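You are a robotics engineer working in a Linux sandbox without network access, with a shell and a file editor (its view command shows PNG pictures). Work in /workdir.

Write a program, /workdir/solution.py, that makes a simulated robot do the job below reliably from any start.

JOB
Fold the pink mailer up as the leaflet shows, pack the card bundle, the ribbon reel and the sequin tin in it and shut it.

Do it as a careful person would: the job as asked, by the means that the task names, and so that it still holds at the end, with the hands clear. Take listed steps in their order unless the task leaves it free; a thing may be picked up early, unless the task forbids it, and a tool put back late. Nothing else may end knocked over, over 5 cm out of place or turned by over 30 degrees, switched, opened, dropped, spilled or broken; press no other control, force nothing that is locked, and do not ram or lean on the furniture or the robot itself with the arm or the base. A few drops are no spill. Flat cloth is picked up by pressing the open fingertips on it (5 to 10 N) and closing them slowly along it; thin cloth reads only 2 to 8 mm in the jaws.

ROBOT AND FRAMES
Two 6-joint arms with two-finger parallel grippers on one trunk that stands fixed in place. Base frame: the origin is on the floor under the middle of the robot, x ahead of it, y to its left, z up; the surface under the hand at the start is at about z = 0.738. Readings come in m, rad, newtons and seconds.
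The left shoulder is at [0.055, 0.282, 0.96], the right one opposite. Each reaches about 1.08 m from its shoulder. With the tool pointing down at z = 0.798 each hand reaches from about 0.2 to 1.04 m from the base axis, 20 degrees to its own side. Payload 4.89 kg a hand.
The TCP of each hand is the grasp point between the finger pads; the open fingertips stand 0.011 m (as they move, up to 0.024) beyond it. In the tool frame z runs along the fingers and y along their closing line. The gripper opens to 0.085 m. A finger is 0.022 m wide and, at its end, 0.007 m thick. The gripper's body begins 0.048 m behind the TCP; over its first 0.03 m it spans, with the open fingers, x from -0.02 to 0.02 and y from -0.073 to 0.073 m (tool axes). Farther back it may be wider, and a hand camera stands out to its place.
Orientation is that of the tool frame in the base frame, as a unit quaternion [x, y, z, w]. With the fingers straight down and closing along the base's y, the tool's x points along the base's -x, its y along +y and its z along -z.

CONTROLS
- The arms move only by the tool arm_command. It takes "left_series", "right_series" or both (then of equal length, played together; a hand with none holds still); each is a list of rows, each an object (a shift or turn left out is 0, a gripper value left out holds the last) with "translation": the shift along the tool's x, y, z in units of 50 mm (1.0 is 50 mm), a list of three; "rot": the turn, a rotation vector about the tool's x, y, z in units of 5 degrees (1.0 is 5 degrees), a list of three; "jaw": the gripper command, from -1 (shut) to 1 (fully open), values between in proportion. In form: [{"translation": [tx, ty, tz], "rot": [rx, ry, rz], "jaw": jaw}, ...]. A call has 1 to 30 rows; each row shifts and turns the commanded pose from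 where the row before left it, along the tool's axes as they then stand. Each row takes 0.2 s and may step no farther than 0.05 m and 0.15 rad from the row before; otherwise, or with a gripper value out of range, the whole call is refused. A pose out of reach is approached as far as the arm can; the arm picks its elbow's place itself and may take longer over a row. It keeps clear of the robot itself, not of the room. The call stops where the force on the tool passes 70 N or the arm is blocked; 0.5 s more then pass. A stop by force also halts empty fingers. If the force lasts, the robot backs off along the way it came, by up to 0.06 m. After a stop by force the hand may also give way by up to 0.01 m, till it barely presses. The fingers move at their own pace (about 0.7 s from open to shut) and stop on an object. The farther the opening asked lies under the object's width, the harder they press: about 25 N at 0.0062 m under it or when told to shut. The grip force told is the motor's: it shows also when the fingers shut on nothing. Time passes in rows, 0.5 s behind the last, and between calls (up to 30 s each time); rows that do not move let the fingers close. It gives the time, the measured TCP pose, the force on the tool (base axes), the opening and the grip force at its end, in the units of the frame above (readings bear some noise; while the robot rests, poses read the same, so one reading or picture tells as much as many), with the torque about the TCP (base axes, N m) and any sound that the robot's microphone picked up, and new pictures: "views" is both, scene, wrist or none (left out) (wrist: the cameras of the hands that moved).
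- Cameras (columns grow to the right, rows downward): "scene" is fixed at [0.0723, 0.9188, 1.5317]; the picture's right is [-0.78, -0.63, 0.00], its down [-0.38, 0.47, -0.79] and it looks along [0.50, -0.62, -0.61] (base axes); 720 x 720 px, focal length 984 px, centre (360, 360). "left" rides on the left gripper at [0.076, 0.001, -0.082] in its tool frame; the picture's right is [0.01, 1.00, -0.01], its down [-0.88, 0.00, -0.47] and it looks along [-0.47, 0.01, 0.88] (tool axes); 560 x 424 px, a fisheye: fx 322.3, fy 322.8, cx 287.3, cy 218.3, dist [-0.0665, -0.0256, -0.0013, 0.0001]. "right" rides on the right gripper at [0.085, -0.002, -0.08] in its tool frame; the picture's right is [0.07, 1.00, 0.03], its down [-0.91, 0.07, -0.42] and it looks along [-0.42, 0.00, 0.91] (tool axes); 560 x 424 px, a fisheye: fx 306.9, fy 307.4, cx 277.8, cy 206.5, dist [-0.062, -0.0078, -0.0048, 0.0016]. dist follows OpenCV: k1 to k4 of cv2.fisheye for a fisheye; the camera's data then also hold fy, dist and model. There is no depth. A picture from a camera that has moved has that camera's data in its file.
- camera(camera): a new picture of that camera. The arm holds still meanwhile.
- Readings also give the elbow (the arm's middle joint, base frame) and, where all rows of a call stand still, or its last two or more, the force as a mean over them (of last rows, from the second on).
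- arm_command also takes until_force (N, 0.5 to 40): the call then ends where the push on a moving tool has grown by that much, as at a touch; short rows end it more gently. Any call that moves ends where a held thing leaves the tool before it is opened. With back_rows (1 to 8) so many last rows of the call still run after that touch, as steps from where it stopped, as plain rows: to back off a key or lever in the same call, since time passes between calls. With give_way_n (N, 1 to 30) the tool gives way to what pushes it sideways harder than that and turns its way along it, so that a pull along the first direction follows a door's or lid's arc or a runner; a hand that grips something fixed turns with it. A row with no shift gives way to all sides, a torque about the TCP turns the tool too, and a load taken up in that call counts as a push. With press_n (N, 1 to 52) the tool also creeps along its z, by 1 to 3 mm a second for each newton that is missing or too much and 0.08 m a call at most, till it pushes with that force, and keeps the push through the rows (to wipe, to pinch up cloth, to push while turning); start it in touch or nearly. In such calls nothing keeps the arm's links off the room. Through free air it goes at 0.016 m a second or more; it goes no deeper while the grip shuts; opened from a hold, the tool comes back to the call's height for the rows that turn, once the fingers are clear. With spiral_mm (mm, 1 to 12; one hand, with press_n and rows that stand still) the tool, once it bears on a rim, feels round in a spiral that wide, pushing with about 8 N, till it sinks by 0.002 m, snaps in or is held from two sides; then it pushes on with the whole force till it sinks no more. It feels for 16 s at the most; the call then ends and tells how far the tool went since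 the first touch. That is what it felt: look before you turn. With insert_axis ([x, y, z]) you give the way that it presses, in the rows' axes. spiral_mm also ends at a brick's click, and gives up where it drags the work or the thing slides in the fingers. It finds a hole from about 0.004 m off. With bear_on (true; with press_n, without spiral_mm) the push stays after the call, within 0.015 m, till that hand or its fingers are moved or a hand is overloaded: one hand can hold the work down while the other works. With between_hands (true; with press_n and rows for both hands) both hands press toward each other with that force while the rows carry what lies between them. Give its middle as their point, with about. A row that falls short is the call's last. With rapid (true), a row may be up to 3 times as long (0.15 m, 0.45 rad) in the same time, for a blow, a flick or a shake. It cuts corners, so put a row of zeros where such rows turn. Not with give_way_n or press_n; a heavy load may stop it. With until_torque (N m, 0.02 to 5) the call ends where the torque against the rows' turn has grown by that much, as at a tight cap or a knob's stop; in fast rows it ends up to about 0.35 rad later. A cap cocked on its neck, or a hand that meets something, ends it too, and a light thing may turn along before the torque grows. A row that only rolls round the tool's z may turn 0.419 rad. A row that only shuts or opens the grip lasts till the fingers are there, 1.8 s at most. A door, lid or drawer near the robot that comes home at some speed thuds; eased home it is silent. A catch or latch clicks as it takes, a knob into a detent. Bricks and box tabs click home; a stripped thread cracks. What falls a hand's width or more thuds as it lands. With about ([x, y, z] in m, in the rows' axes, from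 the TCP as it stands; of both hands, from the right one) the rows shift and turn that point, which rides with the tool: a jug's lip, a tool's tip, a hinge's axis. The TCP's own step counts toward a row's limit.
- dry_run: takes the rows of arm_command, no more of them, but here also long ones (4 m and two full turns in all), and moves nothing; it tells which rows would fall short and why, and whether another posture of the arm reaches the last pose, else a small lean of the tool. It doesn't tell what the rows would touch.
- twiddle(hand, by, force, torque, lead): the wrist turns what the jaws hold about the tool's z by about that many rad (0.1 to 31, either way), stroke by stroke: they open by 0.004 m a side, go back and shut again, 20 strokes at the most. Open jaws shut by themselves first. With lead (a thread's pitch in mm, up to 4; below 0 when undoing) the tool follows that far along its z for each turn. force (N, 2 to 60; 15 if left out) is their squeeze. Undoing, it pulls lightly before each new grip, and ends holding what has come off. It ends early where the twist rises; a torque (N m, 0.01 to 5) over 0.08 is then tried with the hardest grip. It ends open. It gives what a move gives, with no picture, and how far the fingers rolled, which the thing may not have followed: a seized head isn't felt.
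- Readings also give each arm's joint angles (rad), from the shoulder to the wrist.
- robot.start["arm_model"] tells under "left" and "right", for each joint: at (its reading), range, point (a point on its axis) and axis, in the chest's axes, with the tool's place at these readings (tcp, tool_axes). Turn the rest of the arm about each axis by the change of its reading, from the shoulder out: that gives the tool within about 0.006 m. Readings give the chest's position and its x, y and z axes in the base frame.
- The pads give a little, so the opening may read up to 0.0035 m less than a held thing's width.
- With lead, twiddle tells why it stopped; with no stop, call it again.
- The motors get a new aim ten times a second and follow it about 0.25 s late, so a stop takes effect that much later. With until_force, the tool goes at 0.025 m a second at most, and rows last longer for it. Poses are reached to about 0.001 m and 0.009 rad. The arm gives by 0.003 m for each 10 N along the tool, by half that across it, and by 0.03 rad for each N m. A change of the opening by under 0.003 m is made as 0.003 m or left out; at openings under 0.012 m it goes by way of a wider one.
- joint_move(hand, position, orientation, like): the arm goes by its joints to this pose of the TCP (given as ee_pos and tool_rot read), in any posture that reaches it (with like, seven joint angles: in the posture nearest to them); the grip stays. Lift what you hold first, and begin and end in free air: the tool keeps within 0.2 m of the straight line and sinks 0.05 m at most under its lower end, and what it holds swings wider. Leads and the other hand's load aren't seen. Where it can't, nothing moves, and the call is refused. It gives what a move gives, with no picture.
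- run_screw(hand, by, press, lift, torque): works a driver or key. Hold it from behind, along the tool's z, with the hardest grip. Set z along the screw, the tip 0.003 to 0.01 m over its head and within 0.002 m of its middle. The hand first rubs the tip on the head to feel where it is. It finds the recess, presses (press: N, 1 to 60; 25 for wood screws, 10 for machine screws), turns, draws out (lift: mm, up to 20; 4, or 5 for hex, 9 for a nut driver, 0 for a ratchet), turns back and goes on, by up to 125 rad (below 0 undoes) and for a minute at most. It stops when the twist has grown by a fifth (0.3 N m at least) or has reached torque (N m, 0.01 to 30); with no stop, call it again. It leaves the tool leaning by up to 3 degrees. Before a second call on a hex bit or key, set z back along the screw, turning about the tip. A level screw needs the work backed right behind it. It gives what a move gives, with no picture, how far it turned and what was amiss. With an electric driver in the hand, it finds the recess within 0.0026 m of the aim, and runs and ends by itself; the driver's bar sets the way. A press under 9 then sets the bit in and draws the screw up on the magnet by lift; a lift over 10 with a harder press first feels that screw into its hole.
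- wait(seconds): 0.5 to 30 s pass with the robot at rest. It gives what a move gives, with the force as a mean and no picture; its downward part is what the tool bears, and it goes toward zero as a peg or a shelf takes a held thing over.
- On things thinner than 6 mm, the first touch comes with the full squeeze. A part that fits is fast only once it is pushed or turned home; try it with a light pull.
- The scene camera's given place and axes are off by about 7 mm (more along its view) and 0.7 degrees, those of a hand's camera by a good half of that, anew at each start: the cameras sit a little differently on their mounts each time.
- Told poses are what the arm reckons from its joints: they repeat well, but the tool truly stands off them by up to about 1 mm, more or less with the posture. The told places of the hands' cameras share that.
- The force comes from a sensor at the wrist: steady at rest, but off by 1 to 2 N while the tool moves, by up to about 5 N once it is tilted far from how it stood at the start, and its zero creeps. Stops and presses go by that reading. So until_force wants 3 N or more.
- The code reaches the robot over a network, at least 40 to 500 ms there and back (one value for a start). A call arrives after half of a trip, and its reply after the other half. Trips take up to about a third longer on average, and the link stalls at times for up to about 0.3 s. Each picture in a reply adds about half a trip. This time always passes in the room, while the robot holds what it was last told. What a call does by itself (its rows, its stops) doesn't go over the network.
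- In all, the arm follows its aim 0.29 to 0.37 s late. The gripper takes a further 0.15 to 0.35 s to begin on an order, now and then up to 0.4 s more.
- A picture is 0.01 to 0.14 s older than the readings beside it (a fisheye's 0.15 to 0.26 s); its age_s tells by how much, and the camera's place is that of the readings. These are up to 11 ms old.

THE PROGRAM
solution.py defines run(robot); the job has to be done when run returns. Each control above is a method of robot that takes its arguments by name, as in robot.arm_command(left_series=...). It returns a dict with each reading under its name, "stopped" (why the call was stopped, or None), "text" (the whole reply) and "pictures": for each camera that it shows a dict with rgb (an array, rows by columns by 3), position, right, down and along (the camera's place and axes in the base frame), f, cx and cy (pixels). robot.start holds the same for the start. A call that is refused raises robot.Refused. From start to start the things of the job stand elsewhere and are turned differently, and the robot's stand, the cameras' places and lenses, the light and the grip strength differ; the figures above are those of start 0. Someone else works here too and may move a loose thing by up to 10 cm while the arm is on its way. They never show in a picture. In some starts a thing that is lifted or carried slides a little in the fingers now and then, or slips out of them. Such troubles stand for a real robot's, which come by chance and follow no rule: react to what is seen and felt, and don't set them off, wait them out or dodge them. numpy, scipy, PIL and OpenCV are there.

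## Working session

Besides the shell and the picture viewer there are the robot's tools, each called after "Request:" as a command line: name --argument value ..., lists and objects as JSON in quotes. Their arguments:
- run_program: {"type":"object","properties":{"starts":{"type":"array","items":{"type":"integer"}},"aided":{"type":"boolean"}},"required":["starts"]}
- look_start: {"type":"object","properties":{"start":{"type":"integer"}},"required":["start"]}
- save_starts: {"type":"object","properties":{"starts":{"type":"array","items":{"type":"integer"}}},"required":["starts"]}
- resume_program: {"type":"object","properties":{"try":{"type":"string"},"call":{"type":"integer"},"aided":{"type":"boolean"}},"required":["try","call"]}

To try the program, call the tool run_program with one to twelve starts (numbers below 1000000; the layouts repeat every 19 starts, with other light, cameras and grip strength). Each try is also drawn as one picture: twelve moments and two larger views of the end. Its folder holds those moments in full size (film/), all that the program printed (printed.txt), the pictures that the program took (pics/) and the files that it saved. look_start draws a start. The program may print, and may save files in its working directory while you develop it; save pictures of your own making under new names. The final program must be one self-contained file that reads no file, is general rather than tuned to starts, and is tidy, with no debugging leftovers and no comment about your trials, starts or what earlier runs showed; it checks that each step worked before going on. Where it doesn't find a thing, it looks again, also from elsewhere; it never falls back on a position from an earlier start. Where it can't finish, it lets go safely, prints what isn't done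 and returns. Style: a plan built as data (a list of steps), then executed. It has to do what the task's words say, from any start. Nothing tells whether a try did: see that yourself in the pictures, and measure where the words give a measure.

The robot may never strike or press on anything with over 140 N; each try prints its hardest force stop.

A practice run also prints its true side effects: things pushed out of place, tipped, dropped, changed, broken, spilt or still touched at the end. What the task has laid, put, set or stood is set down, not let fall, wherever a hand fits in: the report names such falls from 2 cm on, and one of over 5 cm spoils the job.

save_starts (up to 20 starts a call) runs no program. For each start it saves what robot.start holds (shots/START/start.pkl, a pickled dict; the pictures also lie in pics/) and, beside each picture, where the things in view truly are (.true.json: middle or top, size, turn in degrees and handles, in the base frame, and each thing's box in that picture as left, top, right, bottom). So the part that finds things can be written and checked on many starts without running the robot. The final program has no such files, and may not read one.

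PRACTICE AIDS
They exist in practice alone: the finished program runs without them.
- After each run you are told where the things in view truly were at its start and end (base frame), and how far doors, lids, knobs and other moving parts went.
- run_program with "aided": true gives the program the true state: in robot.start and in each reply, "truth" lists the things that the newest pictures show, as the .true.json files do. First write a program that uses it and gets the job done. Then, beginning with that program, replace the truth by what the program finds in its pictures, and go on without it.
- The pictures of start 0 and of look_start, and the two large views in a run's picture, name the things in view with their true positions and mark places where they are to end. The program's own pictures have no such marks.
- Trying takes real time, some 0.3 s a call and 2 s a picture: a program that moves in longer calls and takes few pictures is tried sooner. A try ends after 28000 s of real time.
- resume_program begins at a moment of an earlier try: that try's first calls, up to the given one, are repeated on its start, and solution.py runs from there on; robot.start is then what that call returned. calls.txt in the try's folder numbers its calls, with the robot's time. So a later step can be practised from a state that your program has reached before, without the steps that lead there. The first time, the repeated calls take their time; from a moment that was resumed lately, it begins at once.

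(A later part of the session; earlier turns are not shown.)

```bash
cd /workdir && cat src/a_core.py && cat src/b_mailer.py
```

```text
"""Folds a roll-end mailer from its flat blank, packs three gifts in it and shuts it."""
from dataclasses import dataclass, field, replace
from typing import NamedTuple, Optional

import cv2
import numpy as np
from scipy import ndimage
from scipy.optimize import least_squares
from scipy.spatial.transform import Rotation

# Lengths are in metres, forces in newtons and angles in degrees.
# The mailer's frame lies on the table under the middle of its floor: U points
# from the front wall to the back wall and V to the left. A side is +1 (left) or -1.
U, V, UP = np.eye(3)
LEFT, RIGHT = 1, -1
HAND = {LEFT: "left", RIGHT: "right"}

OPEN = 0.085            # widest opening of the jaws
PAD_HALF = 0.011        # half the width of a finger
PAD_THICK = 0.007       # thickness of a fingertip
HEEL = 0.032            # how far a finger's linkage stands out behind its pad
BOARD = 0.0025          # thickness of the card


class Failed(Exception):
    """A step did not come out as it should."""


# ---------------------------------------------------------------- geometry

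def unit(vector):
    vector = np.asarray(vector, float)
    return vector / np.linalg.norm(vector)


def turn(axis, degrees):
    return Rotation.from_rotvec(unit(axis) * np.radians(degrees)).as_matrix()


def heading(vector):
    return float(np.degrees(np.arctan2(vector[1], vector[0])))


def toward(degrees):
    return turn(UP, degrees) @ U


def wrapped(degrees, period=360.0):
    return (degrees + period / 2) % period - period / 2


def tool_axes(camera_side, lean_to=U, lean=0.0):
    """Fingers down, the camera on the given side, and the wrist leant over toward lean_to."""
    x = unit(camera_side)
    upright = np.column_stack([x, np.cross(-UP, x), -UP])
    return turn(np.cross(UP, lean_to), lean) @ upright


def tip_length(opening):
    """How far the fingertips stand beyond the TCP at this opening."""
    return np.sqrt(0.0575 ** 2 - (opening / 2 - 0.0056) ** 2) - 0.0331


class Pose(NamedTuple):
    """A place and axes of the TCP in the base frame, and the opening asked (None keeps it)."""
    at: np.ndarray
    axes: np.ndarray
    opening: Optional[float] = None

    def shifted(self, by):
        return self._replace(at=self.at + by)

    def opened(self, opening):
        return self._replace(opening=opening)


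def tip_pose(point, axes, opening=0.0):
    """The pose that has the middle between the fingertips at this point."""
    return Pose(np.asarray(point, float) - axes[:, 2] * tip_length(opening), axes, opening)


# -------------------------------------------------------------------- arms

class Arms:
    """Plays paths of poses as rows of arm_command, and keeps track of the commanded poses."""

    WRIST, LINK, OFFSET = 0.242, 0.100, 0.133    # TCP to wrist, wrist link, sideways offset
    FOLDED, STRETCHED = 0.20, 0.805              # usable distances from shoulder to forearm's end

    def __init__(self, robot):
        self.robot = robot
        self.reply = robot.start
        self.clicks = 0
        self.aim = {side: self.pose(side) for side in HAND}
        chest = np.array(robot.start["chest position"])
        self.base = {side: chest + robot.start["arm_model"][name]["point"][0] for side, name in HAND.items()}

    def pose(self, side):
        name = HAND[side]
        return Pose(np.array(self.reply[name + "_ee_pos"]),
                    Rotation.from_quat(self.reply[name + "_tool_rot"]).as_matrix())

    def force(self, side):
        return np.array(self.reply[HAND[side] + "_ft_force"])

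    def opening(self, side):
        return self.reply[HAND[side] + "_opening"]

    def tip(self, side):
        pose = self.pose(side)
        return pose.at + pose.axes[:, 2] * tip_length(self.opening(side))

    def homeward(self, side, point):
        """The level direction from a point to this arm's base."""
        return unit((self.base[side] - point) * [1, 1, 0])

    def limbs(self, side, pose):
        """The wrist's middle and the forearm's end when the hand is at this pose."""
        wrist = pose.at - self.WRIST * pose.axes[:, 2]
        out = wrist - self.base[side]
        swing = np.degrees(np.arcsin(min(1.0, self.OFFSET / np.hypot(*out[:2]))))
        across = toward(heading(out) + side * swing + 90)
        return wrist, wrist + side * self.OFFSET * across - self.LINK * unit(np.cross(pose.axes[:, 2], across))

    def slack(self, side, poses):
        """How much reach is to spare at the worst of these poses; below 0 it is out of reach."""
        spans = [np.linalg.norm(self.limbs(side, pose)[1] - self.base[side]) for pose in poses]
        return min(self.STRETCHED - max(spans), min(spans) - self.FOLDED)

    def resync(self, *sides):
        for side in sides:
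            self.aim[side] = self.pose(side)

    def _rows(self, side, goal, count):
        at, axes, _ = self.aim[side]
        shift = (goal.at - at) / count
        twist = Rotation.from_matrix(axes.T @ goal.axes).as_rotvec() / count
        rows = []
        for _ in range(count):
            rows.append({"translation": (axes.T @ shift / 0.05).tolist(), "rot": (np.degrees(twist) / 5).tolist()})
            if goal.opening is not None:
                rows[-1]["jaw"] = float(np.clip(2 * goal.opening / OPEN - 1, -1, 1))
            axes = axes @ Rotation.from_rotvec(twist).as_matrix()
        self.aim[side] = Pose(goal.at, goal.axes)
        return rows

    def _row_count(self, side, goal, step):
        twist = Rotation.from_matrix(self.aim[side].axes.T @ goal.axes).magnitude()
        return max(1, int(np.ceil(max(np.linalg.norm(goal.at - self.aim[side].at) / step, twist / 0.145))))

    def _take(self, reply):
        self.reply = reply
        self.clicks += reply["text"].count("click")

    def move(self, paths, step=0.045, rest=0, views=None, **options):
        """Moves the hands along {side: poses}, by at most step a row, and then rests for some rows.

        Gives True if until_force ended the move; any other stop is a failure.
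        """
        rows = {side: [] for side in paths}
        for index in range(max(map(len, paths.values()))):
            goals = {side: path[min(index, len(path) - 1)] for side, path in paths.items()}
            count = max(self._row_count(side, goal, step) for side, goal in goals.items())
            for side, goal in goals.items():
                rows[side] += self._rows(side, goal, count)
        total = max(map(len, rows.values())) + rest
        for first in range(0, total, 30):
            series = {HAND[side] + "_series": (rows[side] + [{}] * rest)[first:first + 30] for side in rows}
            if views and first + 30 >= total:
                series["views"] = views
            self._take(self.robot.arm_command(**series, **options))
            stopped = self.reply["stopped"]
            if stopped:
                self.resync(*HAND)
                if "until_force" in options and "as much as was asked" in stopped:
                    return True
                raise Failed(stopped)
        return False

    def travel(self, paths, **options):
        """A move that ends in free air, where the readings tell the commanded poses anew."""
        self.move(paths, **options)
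        self.resync(*paths)

    def feel(self, side, shift, force, step=0.002):
        """Moves a hand straight until it touches; gives whether it did."""
        return self.move({side: [self.aim[side].shifted(shift)]}, step=step, until_force=force)

    def bear_down(self, side, force):
        """Presses a hand down from just over the work, and leaves it pressing."""
        down = (self.aim[side].axes.T @ -UP).tolist()
        for _ in range(2):
            self.move({side: []}, rest=5, press_n=force, bear_on=True, insert_axis=down)
            self.resync(side)
            if self.force(side)[2] > 0.7 * force:
                return
        raise Failed("the holding hand found nothing to press on")

    def set_jaws(self, side, opening):
        self.move({side: [self.aim[side].opened(opening)]})

    def wait(self, seconds):
        self._take(self.robot.wait(seconds=seconds))

    def swing(self, side, start, goal):
        """Poses from start to goal that roll the wrist the way round that its joint allows."""
        def roll(pose):
            return wrapped(heading(pose.axes[:, 0]) - heading(self.homeward(side, pose.at)))

        if abs(roll(start) - roll(goal)) < 130:
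            return [goal]
        middle = (start.at + goal.at) / 2
        camera_side = turn(UP, (roll(start) + roll(goal)) / 2) @ self.homeward(side, middle)
        return [Pose(middle, tool_axes(camera_side), goal.opening), goal]


# ------------------------------------------------------------------ mailer

@dataclass
class Mailer:
    """The mailer as rigid panels on hinges. A point is named by where it lies in the flat blank."""
    origin: np.ndarray      # on the table, under the middle of the floor
    yaw: float
    length: float           # of the floor, along V
    width: float            # of the floor, along U
    height: float
    folds: dict = field(default_factory=dict)    # {panel: angle of its crease}

    @property
    def axes(self):
        return turn(UP, self.yaw)

    @property
    def ear_line(self):
        return self.length / 2 - 0.0032

    @property
    def ear_length(self):
        return 0.45 * self.width

    @property
    def roll_line(self):
        return self.length / 2 + self.height - 0.0005

    @property
    def side_end(self):
        return self.roll_line + 0.0066 + self.height - 0.0015

    @property
    def lid_line(self):
        return self.width / 2 + self.height - 0.0005

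    @property
    def tuck_line(self):
        return self.lid_line + self.width - 0.003

    @property
    def tuck_length(self):
        return 0.88 * self.height

    @property
    def wing_line(self):
        return self.length / 2 - 0.0108

    @property
    def wing_depth(self):
        return 0.74 * self.height

    def hinge(self, panel):
        """A panel's parent, a point of its crease and the way it runs from there. A panel is (kind, side)."""
        kind, side = panel
        return {
            "front": (None, -self.width / 2 * U, -U),
            "back": (None, self.width / 2 * U, U),
            "lid": (BACK, self.lid_line * U, U),
            "tuck": (LID, self.tuck_line * U, U),
            "wing": (LID, side * self.wing_line * V, side * V),
            "front ear": (FRONT, side * self.ear_line * V, side * V),
            "back ear": (BACK, side * self.ear_line * V, side * V),
            "outer": (None, side * self.length / 2 * V, side * V),
            "rim": (("outer", side), side * self.roll_line * V, side * V),
            "inner": (("rim", side), side * (self.roll_line + 0.0066) * V, side * V),
        }[kind]

    def placing(self, panel, folds=None):
        """The turn and shift that take a panel from the flat blank to where these folds put it."""
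        folds = {**self.folds, **(folds or {})}
        axes, shift = np.eye(3), np.zeros(3)
        while panel is not None:
            parent, point, outward = self.hinge(panel)
            if folds.get(panel):
                pivot = point + UP * BOARD / 2
                fold = turn(np.cross(outward, UP), folds[panel])
                axes, shift = fold @ axes, fold @ (shift - pivot) + pivot
            panel = parent
        return axes, shift

    def folded(self, panel, points, folds=None):
        """Where points of a panel lie in the mailer's frame."""
        axes, shift = self.placing(panel, folds)
        return np.asarray(points, float) @ axes.T + shift

    def world(self, points):
        return self.origin + np.asarray(points, float) @ self.axes.T

    def local(self, points):
        return (np.asarray(points, float) - self.origin) @ self.axes

    def pose(self, point, axes, opening=0.0):
        """As tip_pose, for a point and axes in the mailer's frame."""
        return tip_pose(self.world(point), self.axes @ axes, opening)


FRONT, BACK, LID, TUCK = ("front", 0), ("back", 0), ("lid", 0), ("tuck", 0)
```

```bash
cd /workdir && cat src/d_fold.py && cat dev/hooks.py && cat dev/build.py && cat dev/l && cat dev/mock.py
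```

```text
# ------------------------------------------------------------ basic moves

@dataclass
class Job:
    """What the steps share."""
    arms: Arms
    mailer: Optional[Mailer] = None
    holder: Optional[int] = None     # the hand that is pressing the mailer down
    lifter: int = LEFT               # the hand that raises the back wall


def route(job, side, goal, height):
    """A path that keeps the TCP this high over the table until it is above the goal."""
    level = job.mailer.origin[2] + height
    start, over = (pose.shifted(UP * max(0.0, level - pose.at[2])) for pose in (job.arms.aim[side], goal))
    path = job.arms.swing(side, start, over)
    if start.at[2] > job.arms.aim[side].at[2]:
        path.insert(0, start)
    return path + [goal] if over.at[2] > goal.at[2] else path


def standby(job, side):
    """Where a hand waits, out of the other one's way."""
    origin = job.mailer.origin
    spot = np.array([np.clip(origin[0] - 0.1, 0.45, 0.6), origin[1] + side * 0.33, origin[2] + 0.2])
    return Pose(spot, tool_axes(toward(180 - side * 50)))


def let_go(job):
    """The holding hand eases off."""
    if job.holder is not None:
        side, job.holder = job.holder, None
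        job.arms.travel({side: [job.arms.aim[side].shifted(UP * 0.03)]}, step=0.02)


def hold_down(job, side, pose, force, other_path=None):
    """Sets a hand on the mailer and leaves it pressing; the other one may travel meanwhile."""
    paths = {side: route(job, side, pose.shifted(UP * 0.006), job.mailer.height + 0.06)}
    if other_path:
        paths[-side] = other_path
    job.arms.travel(paths)
    job.arms.bear_down(side, force)
    job.holder = side


def prise_pose(mailer, edge, normal, camera_side):
    """Shut fingers upright, just over the table beside a cut edge."""
    return mailer.pose(edge + normal * (PAD_HALF + 0.006) + UP * 0.006, tool_axes(camera_side))


def prise_up(job, side, wall, edge, normal, squeeze, angle):
    """Lifts a flat wall by friction on a cut edge, so far that it stays off the table.

    The hand starts from prise_pose. Squeeze is how far it is aimed into the edge.
    """
    arms, mailer = job.arms, job.mailer
    start, outward = arms.aim[side], mailer.axes @ normal
    for attempt in range(3):
        idle = arms.force(side)
        arms.feel(side, -UP * (mailer.local(arms.tip(side))[2] + 0.005), 3)
        if not arms.feel(side, -outward * 0.02, 4, step=0.0015):
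            raise Failed("the edge of the card was not felt")
        touch = arms.aim[side].shifted(-UP * 0.0006)
        grip = edge - normal * squeeze * (1 + 0.3 * attempt)
        arc = [touch.shifted(mailer.axes @ (mailer.folded(wall, grip, {wall: a}) - edge))
               for a in np.linspace(0, angle, 11)]
        arms.move({side: arc[:1] + arc}, step=0.015)
        lifted = np.linalg.norm(arms.force(side) - idle) > 2.5
        clear = arms.aim[side].shifted(UP * 0.015 + outward * 0.012)
        if lifted:
            return [clear]
        arms.travel({side: [clear, start.shifted(UP * (clear.at[2] - start.at[2])), start]})
    raise Failed("the card kept slipping off the fingertips")


def pushing(mailer, panel, point, angle, axes):
    """The pose in which shut fingertips, behind a point of a panel, hold it at this angle."""
    inward = mailer.placing(panel, {panel: angle})[0] @ UP
    corner = axes @ (np.tanh(4 * inward @ axes) * [PAD_HALF, PAD_THICK, 0])
    return mailer.pose(mailer.folded(panel, point, {panel: angle}) - corner, axes)


# ---------------------------------------------------------- the tray's folds

OVERFOLD = 133      # a crease keeps only some of its fold, so walls are folded this far
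SETTING_TIME = 6    # and held there for this many seconds


def back_wall_moves(job, side):
    """The poses with which this hand raises the back wall, by the lid's wing on its side."""
    mailer = job.mailer
    spot = np.array([-0.02, -side * 0.03, BOARD])
    home = mailer.axes.T @ job.arms.homeward(-side, mailer.world(spot))
    holds = [mailer.pose(spot, tool_axes(home, home, lean)) for lean in (20, 10, 0)]
    hold = next((pose for pose in holds if job.arms.slack(-side, [pose]) > 0.02), holds[0])

    normal = toward(side * 20)
    edge = np.array([mailer.tuck_line - 0.0145, side * (mailer.wing_line + 0.024), 0])
    prise = prise_pose(mailer, edge, normal, -normal)

    axes = tool_axes(-side * V, side * V, 50)
    reach = mailer.lid_line + 0.6 * mailer.width

    def under_wing(angle, depth):
        point = [reach, side * (mailer.wing_line + mailer.wing_depth - depth), 0]
        return mailer.pose(mailer.folded(BACK, point, {BACK: angle}) - U * OPEN / 2, axes, OPEN)

    scoop = [under_wing(*way) for way in ((6, -0.02), (6, 0.016), (20, 0.018), (35, 0.02), (50, 0.024), (70, 0.028))]
    return hold, (edge, normal), prise, scoop


def wing_grip(mailer, side, angle):
    """The pose of a hand that has a flat wing in its jaws, with the back wall at this angle."""
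    point = [mailer.lid_line + 0.53 * mailer.width, side * (mailer.wing_line + mailer.wing_depth - 0.036), BOARD / 2]
    axes = turn(-V, angle - 90) @ tool_axes(-side * V, side * V, 50)
    return mailer.pose(mailer.folded(BACK, point, {BACK: angle}), axes)


def choose_lifter(job):
    """The hand that raises the back wall with more room to spare."""
    def room(side):
        hold, _, prise, scoop = back_wall_moves(job, side)
        poses = [prise] + scoop + [wing_grip(job.mailer, side, 90)]
        apart = min(np.linalg.norm(mine - other) for pose in poses
                    for mine in job.arms.limbs(side, pose) for other in job.arms.limbs(-side, hold))
        skew = side * wrapped(job.mailer.yaw - heading(job.mailer.origin))
        return min(job.arms.slack(side, poses + [wing_grip(job.mailer, side, OVERFOLD)]),
                   job.arms.slack(-side, [hold]), apart - 0.16, 0.05 + 0.001 * skew)

    return max(HAND, key=room)


def raise_back_wall(job):
    arms, mailer = job.arms, job.mailer
    side = job.lifter = choose_lifter(job)
    hold, (edge, normal), prise, scoop = back_wall_moves(job, side)
    hold_down(job, -side, hold, 32, route(job, side, prise, 0.12))
    away = prise_up(job, side, BACK, edge, normal, 0.0045, 55)
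    over = scoop[0].shifted(UP * 0.11)
    arms.travel({side: away + arms.swing(side, away[-1], over) + [scoop[0]]})
    arms.move({side: scoop[1:]}, step=0.02)
    arms.move({side: [wing_grip(mailer, side, 90)]}, rest=5)
    if not 0.0005 < arms.opening(side) < 0.006:
        raise Failed("the lid's wing is not in the jaws")
    let_go(job)
    arms.travel({-side: route(job, -side, standby(job, -side), 0.08)})
    arms.move({side: [wing_grip(mailer, side, angle) for angle in np.linspace(90, OVERFOLD + 4, 7)[1:]]})
    arms.wait(SETTING_TIME)
    arms.move({side: [wing_grip(mailer, side, angle) for angle in np.linspace(OVERFOLD, 78, 8)]})
    mailer.folds[BACK] = 78


def release_wing(job):
    arms, side = job.arms, job.lifter
    arms.set_jaws(side, 0.06)
    clear = arms.aim[side].shifted(-arms.aim[side].axes[:, 2] * 0.08)
    arms.travel({side: [clear] + arms.swing(side, clear, standby(job, side))})


def raise_front_wall(job, side):
    arms, mailer = job.arms, job.mailer
    hold = mailer.pose([mailer.width / 2 - 0.045, -side * 0.03, BOARD], tool_axes(-side * V, -side * V, 25))
    edge = np.array([-mailer.width / 2 - mailer.height, side * 0.025, 0])
    hold_down(job, -side, hold, 38, route(job, side, prise_pose(mailer, edge, -U, -U), 0.12))
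    away = prise_up(job, side, FRONT, edge, -U, 0.005, 55)

    def behind(angle, share):
        point = edge + U * (1 - share) * mailer.height
        return pushing(mailer, FRONT, point, angle, tool_axes(-U, -U, 20))

    def under(angle, share):
        axes = tool_axes(-U, -U, 20)
        point = mailer.folded(FRONT, edge + U * (1 - share) * mailer.height, {FRONT: angle})
        return mailer.pose(point + axes[:, 0] * PAD_HALF, axes)

    arms.travel({side: away + [under(35, 1.3), under(9, 1.12)]})
    fold = ((10, 0.9), (25, 0.85), (45, 0.78), (65, 0.75), (85, 0.75), (105, 0.78), (120, 0.8), (OVERFOLD, 0.8))
    arms.move({side: [under(*way) for way in fold]}, step=0.012)
    arms.wait(SETTING_TIME)
    arms.travel({side: [under(105, 0.8), under(75, 0.85), under(65, 1.4)]}, step=0.03)
    mailer.folds[FRONT] = 79


def brace(job, side, other_goal):
    """Sets this hand on the floor, with its linkage spread to keep the long walls from passing upright."""
    mailer = job.mailer
    if job.holder == side:
        job.arms.travel({-side: route(job, -side, other_goal, mailer.height + 0.05)})
        return
    let_go(job)
    pose = mailer.pose([0, side * 0.03, BOARD + 0.003], tool_axes(side * V, side * V, 15),
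                       mailer.width + 0.008 - 2 * HEEL)
    job.arms.move({side: route(job, side, pose.shifted(mailer.axes @ (side * V * 0.12 + UP * 0.12)), mailer.height + 0.05),
                   -side: [job.arms.aim[-side].shifted(UP * 0.08)]})
    hold_down(job, side, pose, 30, route(job, -side, other_goal, mailer.height + 0.05))


def ear_sweep(mailer, kind, side):
    """The poses in which a fingertip swings an ear in, well past square."""
    end = 1 if kind == "back ear" else -1
    point = np.array([end * (mailer.width / 2 + 0.026), side * (mailer.ear_line + mailer.ear_length - 0.014), 0])
    poses = []
    for angle in (-22, 0, 25, 50, 75, 100, 120, 140, 158):
        dodge = np.interp(angle, (0, 70, 158), (-8, 0, 25 if end > 0 else 5))
        axes = turn(-end * V, dodge) @ tool_axes(side * V, side * V, 32)
        poses.append(pushing(mailer, (kind, side), point, angle, axes))
    return poses


def fold_ears(job, side):
    arms, mailer = job.arms, job.mailer
    out, ahead = mailer.axes @ (side * V), mailer.axes @ U
    back, front = ear_sweep(mailer, "back ear", side), ear_sweep(mailer, "front ear", side)
    beside = mailer.pose([0, side * (mailer.length / 2 + 0.09), mailer.height + 0.03], tool_axes(side * V, side * V, 32))
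    brace(job, -side, beside)
    arms.travel({side: [back[0].shifted(out * 0.05), back[0]]})
    arms.move({side: back[1:]}, step=0.015)
    lifted = back[-2].shifted(UP * mailer.height - ahead * 0.01)
    arms.travel({side: [back[-2], lifted, front[0].shifted(UP * mailer.height), front[0]]})
    arms.move({side: front[1:]}, step=0.015)
    arms.travel({side: [front[-2], front[-2].shifted(UP * mailer.height), beside]})
    mailer.folds.update({("back ear", side): 85, ("front ear", side): 85})


# ===== development hooks =====
import builtins, time as _time, pickle as _pickle, base64 as _b64, traceback as _tb, sys as _sys
def log(*a):
    with open('log.txt','a') as f: builtins.print(*a,file=f)
class Spy:
    def __init__(s,robot,n0):
        s.r=robot; s.start=robot.start; s.Refused=robot.Refused; s.n=n0; s.T={}; s.job=None; s.old={}; s.note(robot.start); s.verbose=True
    def note(s,r):
        for t in r.get('truth',[]): s.T[t['name'].replace('pink mailer','').strip()]=t
    def joints(s,every=False):
        ab={'front wall':'F','back wall':'B','lid':'lid','tuck flap':'tuck'}
        for sd in ('left','right'):
            for k,v in (('front ear','fe'),('back ear','be'),('outer wall','o'),('wall top','t'),('inner wall','i'),('lid wing','w')): ab[sd+' '+k]=sd[0].upper()+v
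        out=[]
        for k,v in ab.items():
            if k in s.T and (abs(s.T[k]['now']-s.old.get(k,0))>=1.5 or every and abs(s.T[k]['now'])>1): out.append(f"{v}={s.T[k]['now']:.0f}"); s.old[k]=s.T[k]['now']
        if '' in s.T and s.job and s.job.mailer:
            m=s.T['']; M=s.job.mailer; d=M.local(m['centre'])*1000; st=np.array([*d,wrapped(m['yaw']+90-M.yaw),m['tilt']])
            if every or np.abs(st-s.old.get('',0)).max()>1.3: out.append(f"|box({d[0]:.0f},{d[1]:.0f},{d[2]:.0f}) y{st[3]:.0f} t{m['tilt']}"); s.old['']=st
        return ' '.join(out)
    def __getattr__(s,name):
        f=getattr(s.r,name)
        def call(**k):
            r=f(**k); s.n+=1; s.note(r)
            fr=_sys._getframe(1)
            while 'self' in fr.f_locals: fr=fr.f_back
            o=f"{s.n} {fr.f_code.co_name[:12]}:{fr.f_lineno-fr.f_code.co_firstlineno} "
            for sd,h in HAND.items():
                if (h+'_series' in k or name=='wait') and s.job and s.job.mailer:
                    A=s.job.mailer.axes; F=A.T@r[h+'_ft_force']; e=A.T@(r[h+'_ee_pos']-s.job.arms.aim[sd].at)*1000
                    o+=f"{h[0]}"+(f" F({F[0]:.0f},{F[1]:.0f},{F[2]:.0f})" if np.abs(F).max()>1.8 else '')+(f" e({e[0]:.0f},{e[1]:.0f},{e[2]:.0f})" if np.abs(e).max()>1.5 else '')+f" o{r[h+'_opening']*1000:.1f}; "
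            extra=[l for l in r['text'].split('\n') if l and not l.startswith(('time','left_','right_','chest','left joints','right joints')) and 'picture' not in l and 'camera' not in l]
            extra=['touch' if 'as much as was asked' in e else e[:150] for e in extra]
            if s.verbose or [e for e in extra if e!='touch']: log(o+s.joints(),*extra)
            return r
        return call
def true_mailer(job,dims=None):
    T=job.arms.robot.T; m=T['']; a=m['yaw']+90
    for p,q,add in (('right outer wall','left outer wall',-90),):
        if p in T and q in T:
            b=heading(np.subtract(T[q]['pivot'],T[p]['pivot']))+add
            if abs(wrapped(b-a))<1: a+=wrapped(b-a)/2
    o=np.array(m['centre'])-[0,0,0.0013]
    if job.mailer is None:
        H=2*np.linalg.norm(np.subtract(T['back wall']['centre'],T['back wall']['pivot']))
        for sd in ('left','right'):
            if sd+' wall top' in T and sd+' outer wall' in T: H=np.linalg.norm(np.subtract(T[sd+' wall top']['pivot'],T[sd+' outer wall']['pivot']))+0.0005
        job.mailer=Mailer(o,a,m['size'][0],m['size'][1],H)
    else: job.mailer.origin=o; job.mailer.yaw=a
def snap(job,*cams):
    for c in cams or ('scene',): job.arms.robot.camera(camera=c)
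def dev_run(robot,steps,state=None,n0=0,verbose=True):
    spy=Spy(robot,n0); spy.verbose=verbose; job=Job(Arms(spy)); spy.job=job; t0=_time.time()
    if state:
        d=_pickle.loads(_b64.b64decode(state)); job.arms.aim={k:Pose(*v) for k,v in d.pop('aim').items()}
        spy.T={**d.pop('T'),**spy.T}
        for k,v in d.items(): setattr(job,k,thaw(v))
    for step in steps:
        log('==',step[0].__name__,step[1:],f"t={job.arms.reply['time']:.0f} real={_time.time()-t0:.0f} call={spy.n}",spy.joints(True))
        try: step[0](job,*step[1:])
        except Exception as e:
            log('FAILED',repr(e) if isinstance(e,Failed) else _tb.format_exc()); break
        d={k:freeze(v) for k,v in vars(job).items() if k!='arms'}; d['aim']={k:tuple(v) for k,v in job.arms.aim.items()}; d['T']=spy.T
        open(f'state_{spy.n}.txt','w').write(_b64.b64encode(_pickle.dumps(d)).decode())
    log('== end',f"t={job.arms.reply['time']:.0f} real={_time.time()-t0:.0f} call={spy.n}",spy.joints(True))
    return job
def freeze(v):
    if hasattr(v,'__dataclass_fields__'): return ('@',type(v).__name__,{k:freeze(x) for k,x in vars(v).items()})
    if isinstance(v,dict): return {k:freeze(x) for k,x in v.items()}
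    if isinstance(v,list): return [freeze(x) for x in v]
    return v
def thaw(v):
    if isinstance(v,tuple) and len(v)==3 and isinstance(v[0],str) and v[0]=='@': return globals()[v[1]](**{k:thaw(x) for k,x in v[2].items()})
    if isinstance(v,dict): return {k:thaw(x) for k,x in v.items()}
    if isinstance(v,list): return [thaw(x) for x in v]
    return v
#!/usr/bin/env python3
"""build.py final | build.py 'steps' [run call]"""
import sys,glob,os
os.chdir('/workdir')
src=''.join(open(f).read() for f in sorted(glob.glob('src/*.py')))
if sys.argv[1]!='final':
    state,n0=None,0
    if len(sys.argv)>2:
        n0=int(sys.argv[3]); state=open(glob.glob(f'runs/{sys.argv[2]}*/**/state_{n0}.txt',recursive=True)[0]).read()
    src+=open('dev/hooks.py').read()+(open('dev/extra.py').read() if os.path.exists('dev/extra.py') else '')+f"\ndef run(robot):\n    return dev_run(robot,[{sys.argv[1]}],{state!r},{n0})\n"
compile(src,'solution.py','exec'); open('solution.py','w').write(src)
#!/bin/bash
d=$(ls -d /workdir/runs/* | tail -1); echo $d; cat $(find $d -name log.txt)
#!/usr/bin/env python3
"""Offline kinematic check of solution.py (dev build): reach, joint limits, arm-arm and arm-table clearance. No contact physics."""
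import sys,os,pickle,json,numpy as np,importlib.util
from scipy.spatial.transform import Rotation as Rot
def rot(a,t):
    K=np.array([[0,-a[2],a[1]],[a[2],0,-a[0]],[-a[1],a[0],0]]); return np.eye(3)+np.sin(t)*K+(1-np.cos(t))*K@K
class Arm:
    def __init__(s,m,chest):
        k=[0,1,3,4,5,6]; s.q0=np.array(m['at'])[k]; s.q=s.q0.copy(); s.lim=np.array(m['range'])[k]; s.P=np.array(m['point'])[k]+chest
        s.A=np.array(m['axis'])[k]; s.A/=np.linalg.norm(s.A,axis=1)[:,None]; s.p0=np.array(m['tcp'])+chest; s.R0=Rot.from_matrix(np.array(m['tool_axes']).T).as_matrix(); s.p,s.R=s.p0,s.R0; s.o=0.085
    def fk(s,q):
        R=np.eye(3); t=np.zeros(3); P=[];A=[]
        for i in range(6):
            P.append(R@s.P[i]+t); A.append(R@s.A[i]); Q=rot(s.A[i],q[i]-s.q0[i]); t=t+R@(s.P[i]-Q@s.P[i]); R=R@Q
        return R@s.p0+t,R@s.R0,np.array(P),np.array(A)
    def solve(s):
        for it in range(25):
            p,R,P,A=s.fk(s.q); e=np.r_[s.p-p,0.3*Rot.from_matrix(s.R@R.T).as_rotvec()]
            if np.abs(e).max()<2e-4: break
            J=np.vstack([np.cross(A,p-P).T,0.3*A.T]); s.q=np.clip(s.q+np.clip(np.linalg.solve(J.T@J+1e-4*np.eye(6),J.T@e),-.2,.2),s.lim[:,0],s.lim[:,1])
        S=[]
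        def cap(a,b,r,n): S.extend([*(a+(b-a)*t),r] for t in np.linspace(0,1,n))
        off=(P[1]-P[0]); cap(P[0],P[1],.07,3); cap(P[0],P[0]-[0,0,.16],.075,2); cap(P[1],P[2]+off,.058,7); cap(P[2]+off,P[2],.06,3); cap(P[2],P[3],.045,8); cap(P[3]+(P[3]-P[4])*.15,P[4],.045,4); cap(P[4]+(P[4]-P[5])*.15,P[5],.045,3); cap(P[5]-R[:,2]*.015,p-R[:,2]*.1,.042,4)
        h=s.o/2
        for l in ([.085,0,-.085,.025],[-.045,0,-.115,.018],[0,.045,-.07,.022],[0,-.045,-.07,.022],[0,h+.015,-.035,.018],[0,-h-.015,-.035,.018],[0,h+.004,0,.011],[0,-h-.004,0,.011]): S.append([*(p+R@l[:3]),l[3]])
        s.S=np.array(S); return np.linalg.norm(e)
class Mock:
    class Refused(Exception): pass
    def __init__(s,n,pose=None):
        s.start=pickle.load(open(f'/workdir/shots/{n}/start.pkl','rb')); T={}
        for c in ['scene','left','right']:
            for t in json.load(open(f'/workdir/shots/{n}/pics/000_{c}.true.json'))['things']: T[t['name']]=t
        s.z=T['pink mailer']['foot_top_z'][0]
        if pose: T['pink mailer']['centre'][:2]=pose[:2]; T['pink mailer']['yaw']=pose[2]-90
        s.start['truth']=list(T.values()); s.arm={h:Arm(s.start['arm_model'][h],np.array(s.start['chest position'])) for h in ('left','right')}; s.t=0; s.w={}; s.k=0; s.mock=True
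    def worst(s,k,v):
        f=sys._getframe()
        while f.f_back.f_code.co_name!='dev_run': f=f.f_back
        if k not in s.w or v<s.w[k][0]: s.w[k]=(v,f'{f.f_code.co_name[:14]}:{f.f_lineno-f.f_code.co_firstlineno}')
    def reply(s,stopped=None,F=None):
        r={'stopped':stopped,'text':'click','time':s.t,'pictures':{}}; s.k+=1
        for h,a in s.arm.items():
            r[h+'_ee_pos']=a.p.copy(); r[h+'_tool_rot']=Rot.from_matrix(a.R).as_quat(); r[h+'_opening']=max(a.o,0.002); r[h+'_ft_force']=np.array([0,0,F or 5.0*(s.k%4)]); r[h+'_wrist_torque']=np.zeros(3)
        return r
    def wait(s,seconds): s.t+=seconds+.3; return s.reply()
    def camera(s,camera): s.t+=.4; return s.reply()
    def arm_command(s,**k):
        ser={h:k[h+'_series'] for h in s.arm if h+'_series' in k}; n=len(next(iter(ser.values())))
        if 'until_force' in k: n=max(1,int(n*0.4))
        for i in range(n):
            for h,rows in ser.items():
                a=s.arm[h]; r=rows[i]; d=np.array(r.get('translation',[0,0,0]))*.05; w=np.radians(5*np.array(r.get('rot',[0,0,0])))
                assert np.linalg.norm(d)<=.05 and np.linalg.norm(w)<=.15
                a.p=a.p+a.R@d; a.R=a.R@Rot.from_rotvec(w).as_matrix()
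                if 'jaw' in r: a.o=(r['jaw']+1)*.0425
            for h,a in s.arm.items():
                if h in ser or not hasattr(a,'S'):
                    s.worst('ik',-a.solve()*1000); s.worst('lim',np.degrees(np.minimum(a.q-a.lim[:,0],a.lim[:,1]-a.q).min())); s.worst('sing',np.degrees(min(a.q[4],np.pi-a.q[4])))
                    s.worst('table',((a.S[8:-2,2]-a.S[8:-2,3]).min()-s.z)*1000)
            A,B=s.arm['left'].S,s.arm['right'].S
            s.worst('gap',(np.linalg.norm(A[:,None,:3]-B[None,:,:3],axis=2)-A[:,None,3]-B[None,:,3]).min()*1000)
        s.t+=n*.2+.8
        return s.reply('as much as was asked' if 'until_force' in k else None,k.get('press_n'))
if __name__=='__main__':
    os.makedirs('/tmp/mock',exist_ok=True); os.chdir('/tmp/mock')
    spec=importlib.util.spec_from_file_location('sol','/workdir/solution.py'); sol=importlib.util.module_from_spec(spec); sys.modules['sol']=sol; spec.loader.exec_module(sol)
    for a in sys.argv[1:] or range(19):
        a=[float(x) for x in str(a).split(',')]
        if os.path.exists('log.txt'): os.remove('log.txt')
        m=Mock(int(a[0]),a[1:]); job=sol.run(m); L=open('log.txt').read()
        th={'ik':-1,'lim':10,'sing':20,'table':25,'gap':40}
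        print(a,f'lifter {job.lifter} t={m.t:.0f}',' '.join(f'{k}={v[0]:.0f}@{v[1]}' for k,v in m.w.items() if v[0]<th[k]),L[L.index('FAILED'):][:900] if 'FAILED' in L else '')
```

Request:
run_program --starts '[0]' --aided true

```text
start 0: the program ran to its end; ended at 89 s after 34 calls; force stops 0; side effects: hm mailer is still touched; picture: runs/012_start0/film.png
truly, at the start (base frame, m): pink mailer middle [0.604, 0.19, 0.739], turned -88.0 degrees; card bundle middle [0.778, -0.031, 0.751], turned 53.0 degrees; pink mailer inside top [0.609, 0.19, 0.741], turned -88.0 degrees; ribbon reel middle [0.815, -0.127, 0.751], turned 34.0 degrees; sequin tin middle [0.805, -0.198, 0.752], turned -122.0 degrees; pink mailer left front ear middle [0.506, 0.313, 0.739], turned to -0.0 degrees (shut 90.0, open 0.0); pink mailer left outer wall middle [0.599, 0.323, 0.739], turned to 0.0 degrees (shut 90.0, open 0.0); pink mailer front wall middle [0.509, 0.186, 0.739], turned to 0.0 degrees (shut 90.0, open 0.0); pink mailer left wall top middle [0.598, 0.358, 0.739], turned to 0.0 degrees (shut 90.0, open 0.0); pink mailer left inner wall middle [0.597, 0.392, 0.739], turned to 0.0 degrees (shut 90.0, open 0.0); pink mailer left back ear middle [0.694, 0.32, 0.739], turned to 0.0 degrees (shut 90.0, open 0.0); pink mailer back wall middle [0.7, 0.193, 0.739], turned to -0.0 degrees (shut 90.0, open 0.0); pink mailer right front ear middle [0.514, 0.06, 0.739], turned to -0.0 degrees (shut 90.0, open 0.0); pink mailer right outer wall middle [0.609, 0.056, 0.739], turned to 0.0 degrees (shut 90.0, open 0.0); mug middle [0.685, -0.416, 0.789], turned -142.0 degrees; pink mailer left lid wing middle [0.789, 0.31, 0.739], turned to 0.0 degrees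 (shut 90.0, open 0.0)
truly, at the end (base frame, m): pink mailer middle [0.605, 0.187, 0.739], turned -90.0 degrees; card bundle middle [0.778, -0.031, 0.751], turned 53.0 degrees; pink mailer inside top [0.61, 0.187, 0.741], turned -90.0 degrees; ribbon reel middle [0.815, -0.127, 0.751], turned 34.0 degrees; sequin tin middle [0.805, -0.198, 0.752], turned -122.0 degrees; pink mailer front wall middle [0.51, 0.186, 0.739], turned to 0.0 degrees (shut 90.0, open 0.0); pink mailer back wall middle [0.678, 0.188, 0.769], turned to 73.6 degrees (shut 90.0, open 0.0); pink mailer right outer wall middle [0.606, 0.054, 0.739], turned to 0.0 degrees (shut 90.0, open 0.0); pink mailer right back ear middle [0.679, 0.061, 0.768], turned to -0.2 degrees (shut 90.0, open 0.0); pink mailer left front ear middle [0.51, 0.313, 0.74], turned to 1.1 degrees (shut 90.0, open 0.0); pink mailer lid middle [0.701, 0.188, 0.86], turned to 3.8 degrees (shut 90.0, open 0.0); pink mailer right wall top middle [0.607, 0.019, 0.739], turned to -0.0 degrees (shut 90.0, open 0.0); pink mailer right lid wing middle [0.702, 0.074, 0.86], turned to -0.0 degrees (shut 90.0, open 0.0); pink mailer right front ear middle [0.512, 0.059, 0.739], turned to 0.0 degrees (shut 90.0, open 0.0); pink mailer right inner wall middle [0.607, -0.015, 0.739], turned to -0.0 degrees (shut 90.0, open 0.0); pink mailer left back ear middle [0.677, 0.314, 0.768], turned to -0.2 degrees (shut 90.0, open 0.0)
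truly, parts that move: pink mailer left front ear turns from 90 (shut) to 0 (open) degrees: -0 at the start, -0 to 1.2 on the way, 1.1 at the end; pink mailer left outer wall turns from 90 (shut) to 0 (open) degrees: 0 at the start, 0 to 0.8 on the way, 0.3 at the end; pink mailer front wall turns from 90 (shut) to 0 (open) degrees: 0 at the start, 0 to 0.1 on the way, 0 at the end; pink mailer left wall top turns from 90 (shut) to 0 (open) degrees: 0 at the start, 0 to 0 on the way, 0 at the end; pink mailer left inner wall turns from 90 (shut) to 0 (open) degrees: 0 at the start, 0 to 0 on the way, 0 at the end; pink mailer left back ear turns from 90 (shut) to 0 (open) degrees: 0 at the start, -0.2 to 0.6 on the way, -0.2 at the end; pink mailer back wall turns from 90 (shut) to 0 (open) degrees: -0 at the start, -0 to 134.2 on the way, 73.6 at the end; pink mailer right front ear turns from 90 (shut) to 0 (open) degrees: -0 at the start, -0 to -0 on the way, 0 at the end
```

```bash
cd /workdir && dev/l
```

```text
/workdir/runs/012_start0
== true_mailer () t=0 real=0 call=0 
== raise_back_wall () t=0 real=0 call=0 |box(0,0,1) y-0 t0
1 hold_down:5 l o0.0; r o0.0; 
2 hold_down:6 r F(-7,-5,32) e(0,0,-3) o0.0; 
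3 prise_up:9 l e(-1,1,5) o0.0;  touch
4 prise_up:10 l F(2,1,1) e(13,4,0) o0.0;  touch
5 prise_up:16 l o0.0; B=4
6 prise_up:21 l o0.0; lid=3
7 prise_up:9 l e(-1,-0,4) o0.0;  touch
8 prise_up:10 l e(11,4,0) o0.0;  touch
9 prise_up:16 l F(3,2,-1) o0.0; B=44 lid=17 tuck=-4 Lw=10
10 raise_back_w:7 l F(3,0,1) o85.3; B=11 Lw=1
11 raise_back_w:8 l F(5,1,-1) o85.3; B=62 lid=16 tuck=-1 Lw=9 |box(1,-2,1) y-1 t0
12 raise_back_w:9 l F(6,0,3) o3.1; B=89 lid=3 Lw=2
13 let_go:4 r e(0,-1,-16) o0.0; B=80 lid=10 |box(-11,-3,1) y-1 t0
14 raise_back_w:13 r o0.0; 
15 raise_back_w:14 l F(1,2,5) e(0,-0,2) o3.1; B=134 lid=4 |box(-1,-3,1) y-1 t0
16 raise_back_w:15 l F(1,2,4) e(0,-0,2) o3.1; r o0.0; 
17 raise_back_w:16 l F(4,-1,4) e(1,-1,2) o3.1; B=76 lid=2
== release_wing () t=51 real=70 call=17 B=76 lid=2 Lfe=1 |box(-2,-3,2) y-1 t0
18 release_wing:2 l F(3,0,1) o60.5; 
19 release_wing:4 l o59.8; 
== snap () t=59 real=76 call=19 B=75 lid=3 Lfe=1 |box(-2,-3,1) y-1 t0
20 snap:1  taken
== raise_front_wall (1,) t=59 real=77 call=20 B=75 lid=3 Lfe=1 |box(-2,-3,1) y-1 t0
21 hold_down:5 l e(2,-2,1) o0.0; r o0.0; 
22 hold_down:6 r F(-9,-5,38) o0.0; 
23 prise_up:9 l F(-0,-2,3) e(-1,0,5) o0.0;  touch
24 prise_up:10 l F(1,0,2) e(-19,0,-0) o0.0;  touch
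25 prise_up:16 l o0.0; 
26 prise_up:21 l o0.0; 
27 prise_up:9 l F(-0,-2,2) e(0,0,5) o0.0;  touch
28 prise_up:10 l F(1,-1,2) e(-19,1,-0) o0.0;  touch
29 prise_up:16 l o0.0; B=74 |box(1,-3,1) y-1 t0
30 prise_up:21 l o0.0; 
31 prise_up:9 l e(-0,1,5) o0.0;  touch
32 prise_up:10 l e(-20,0,0) o0.0;  touch
33 prise_up:16 l o0.0; 
34 prise_up:21 l o0.0; 
FAILED Failed('the card kept slipping off the fingertips')
== end t=89 real=113 call=34 B=74 lid=4 Lfe=1 |box(1,-3,1) y-2 t0
```

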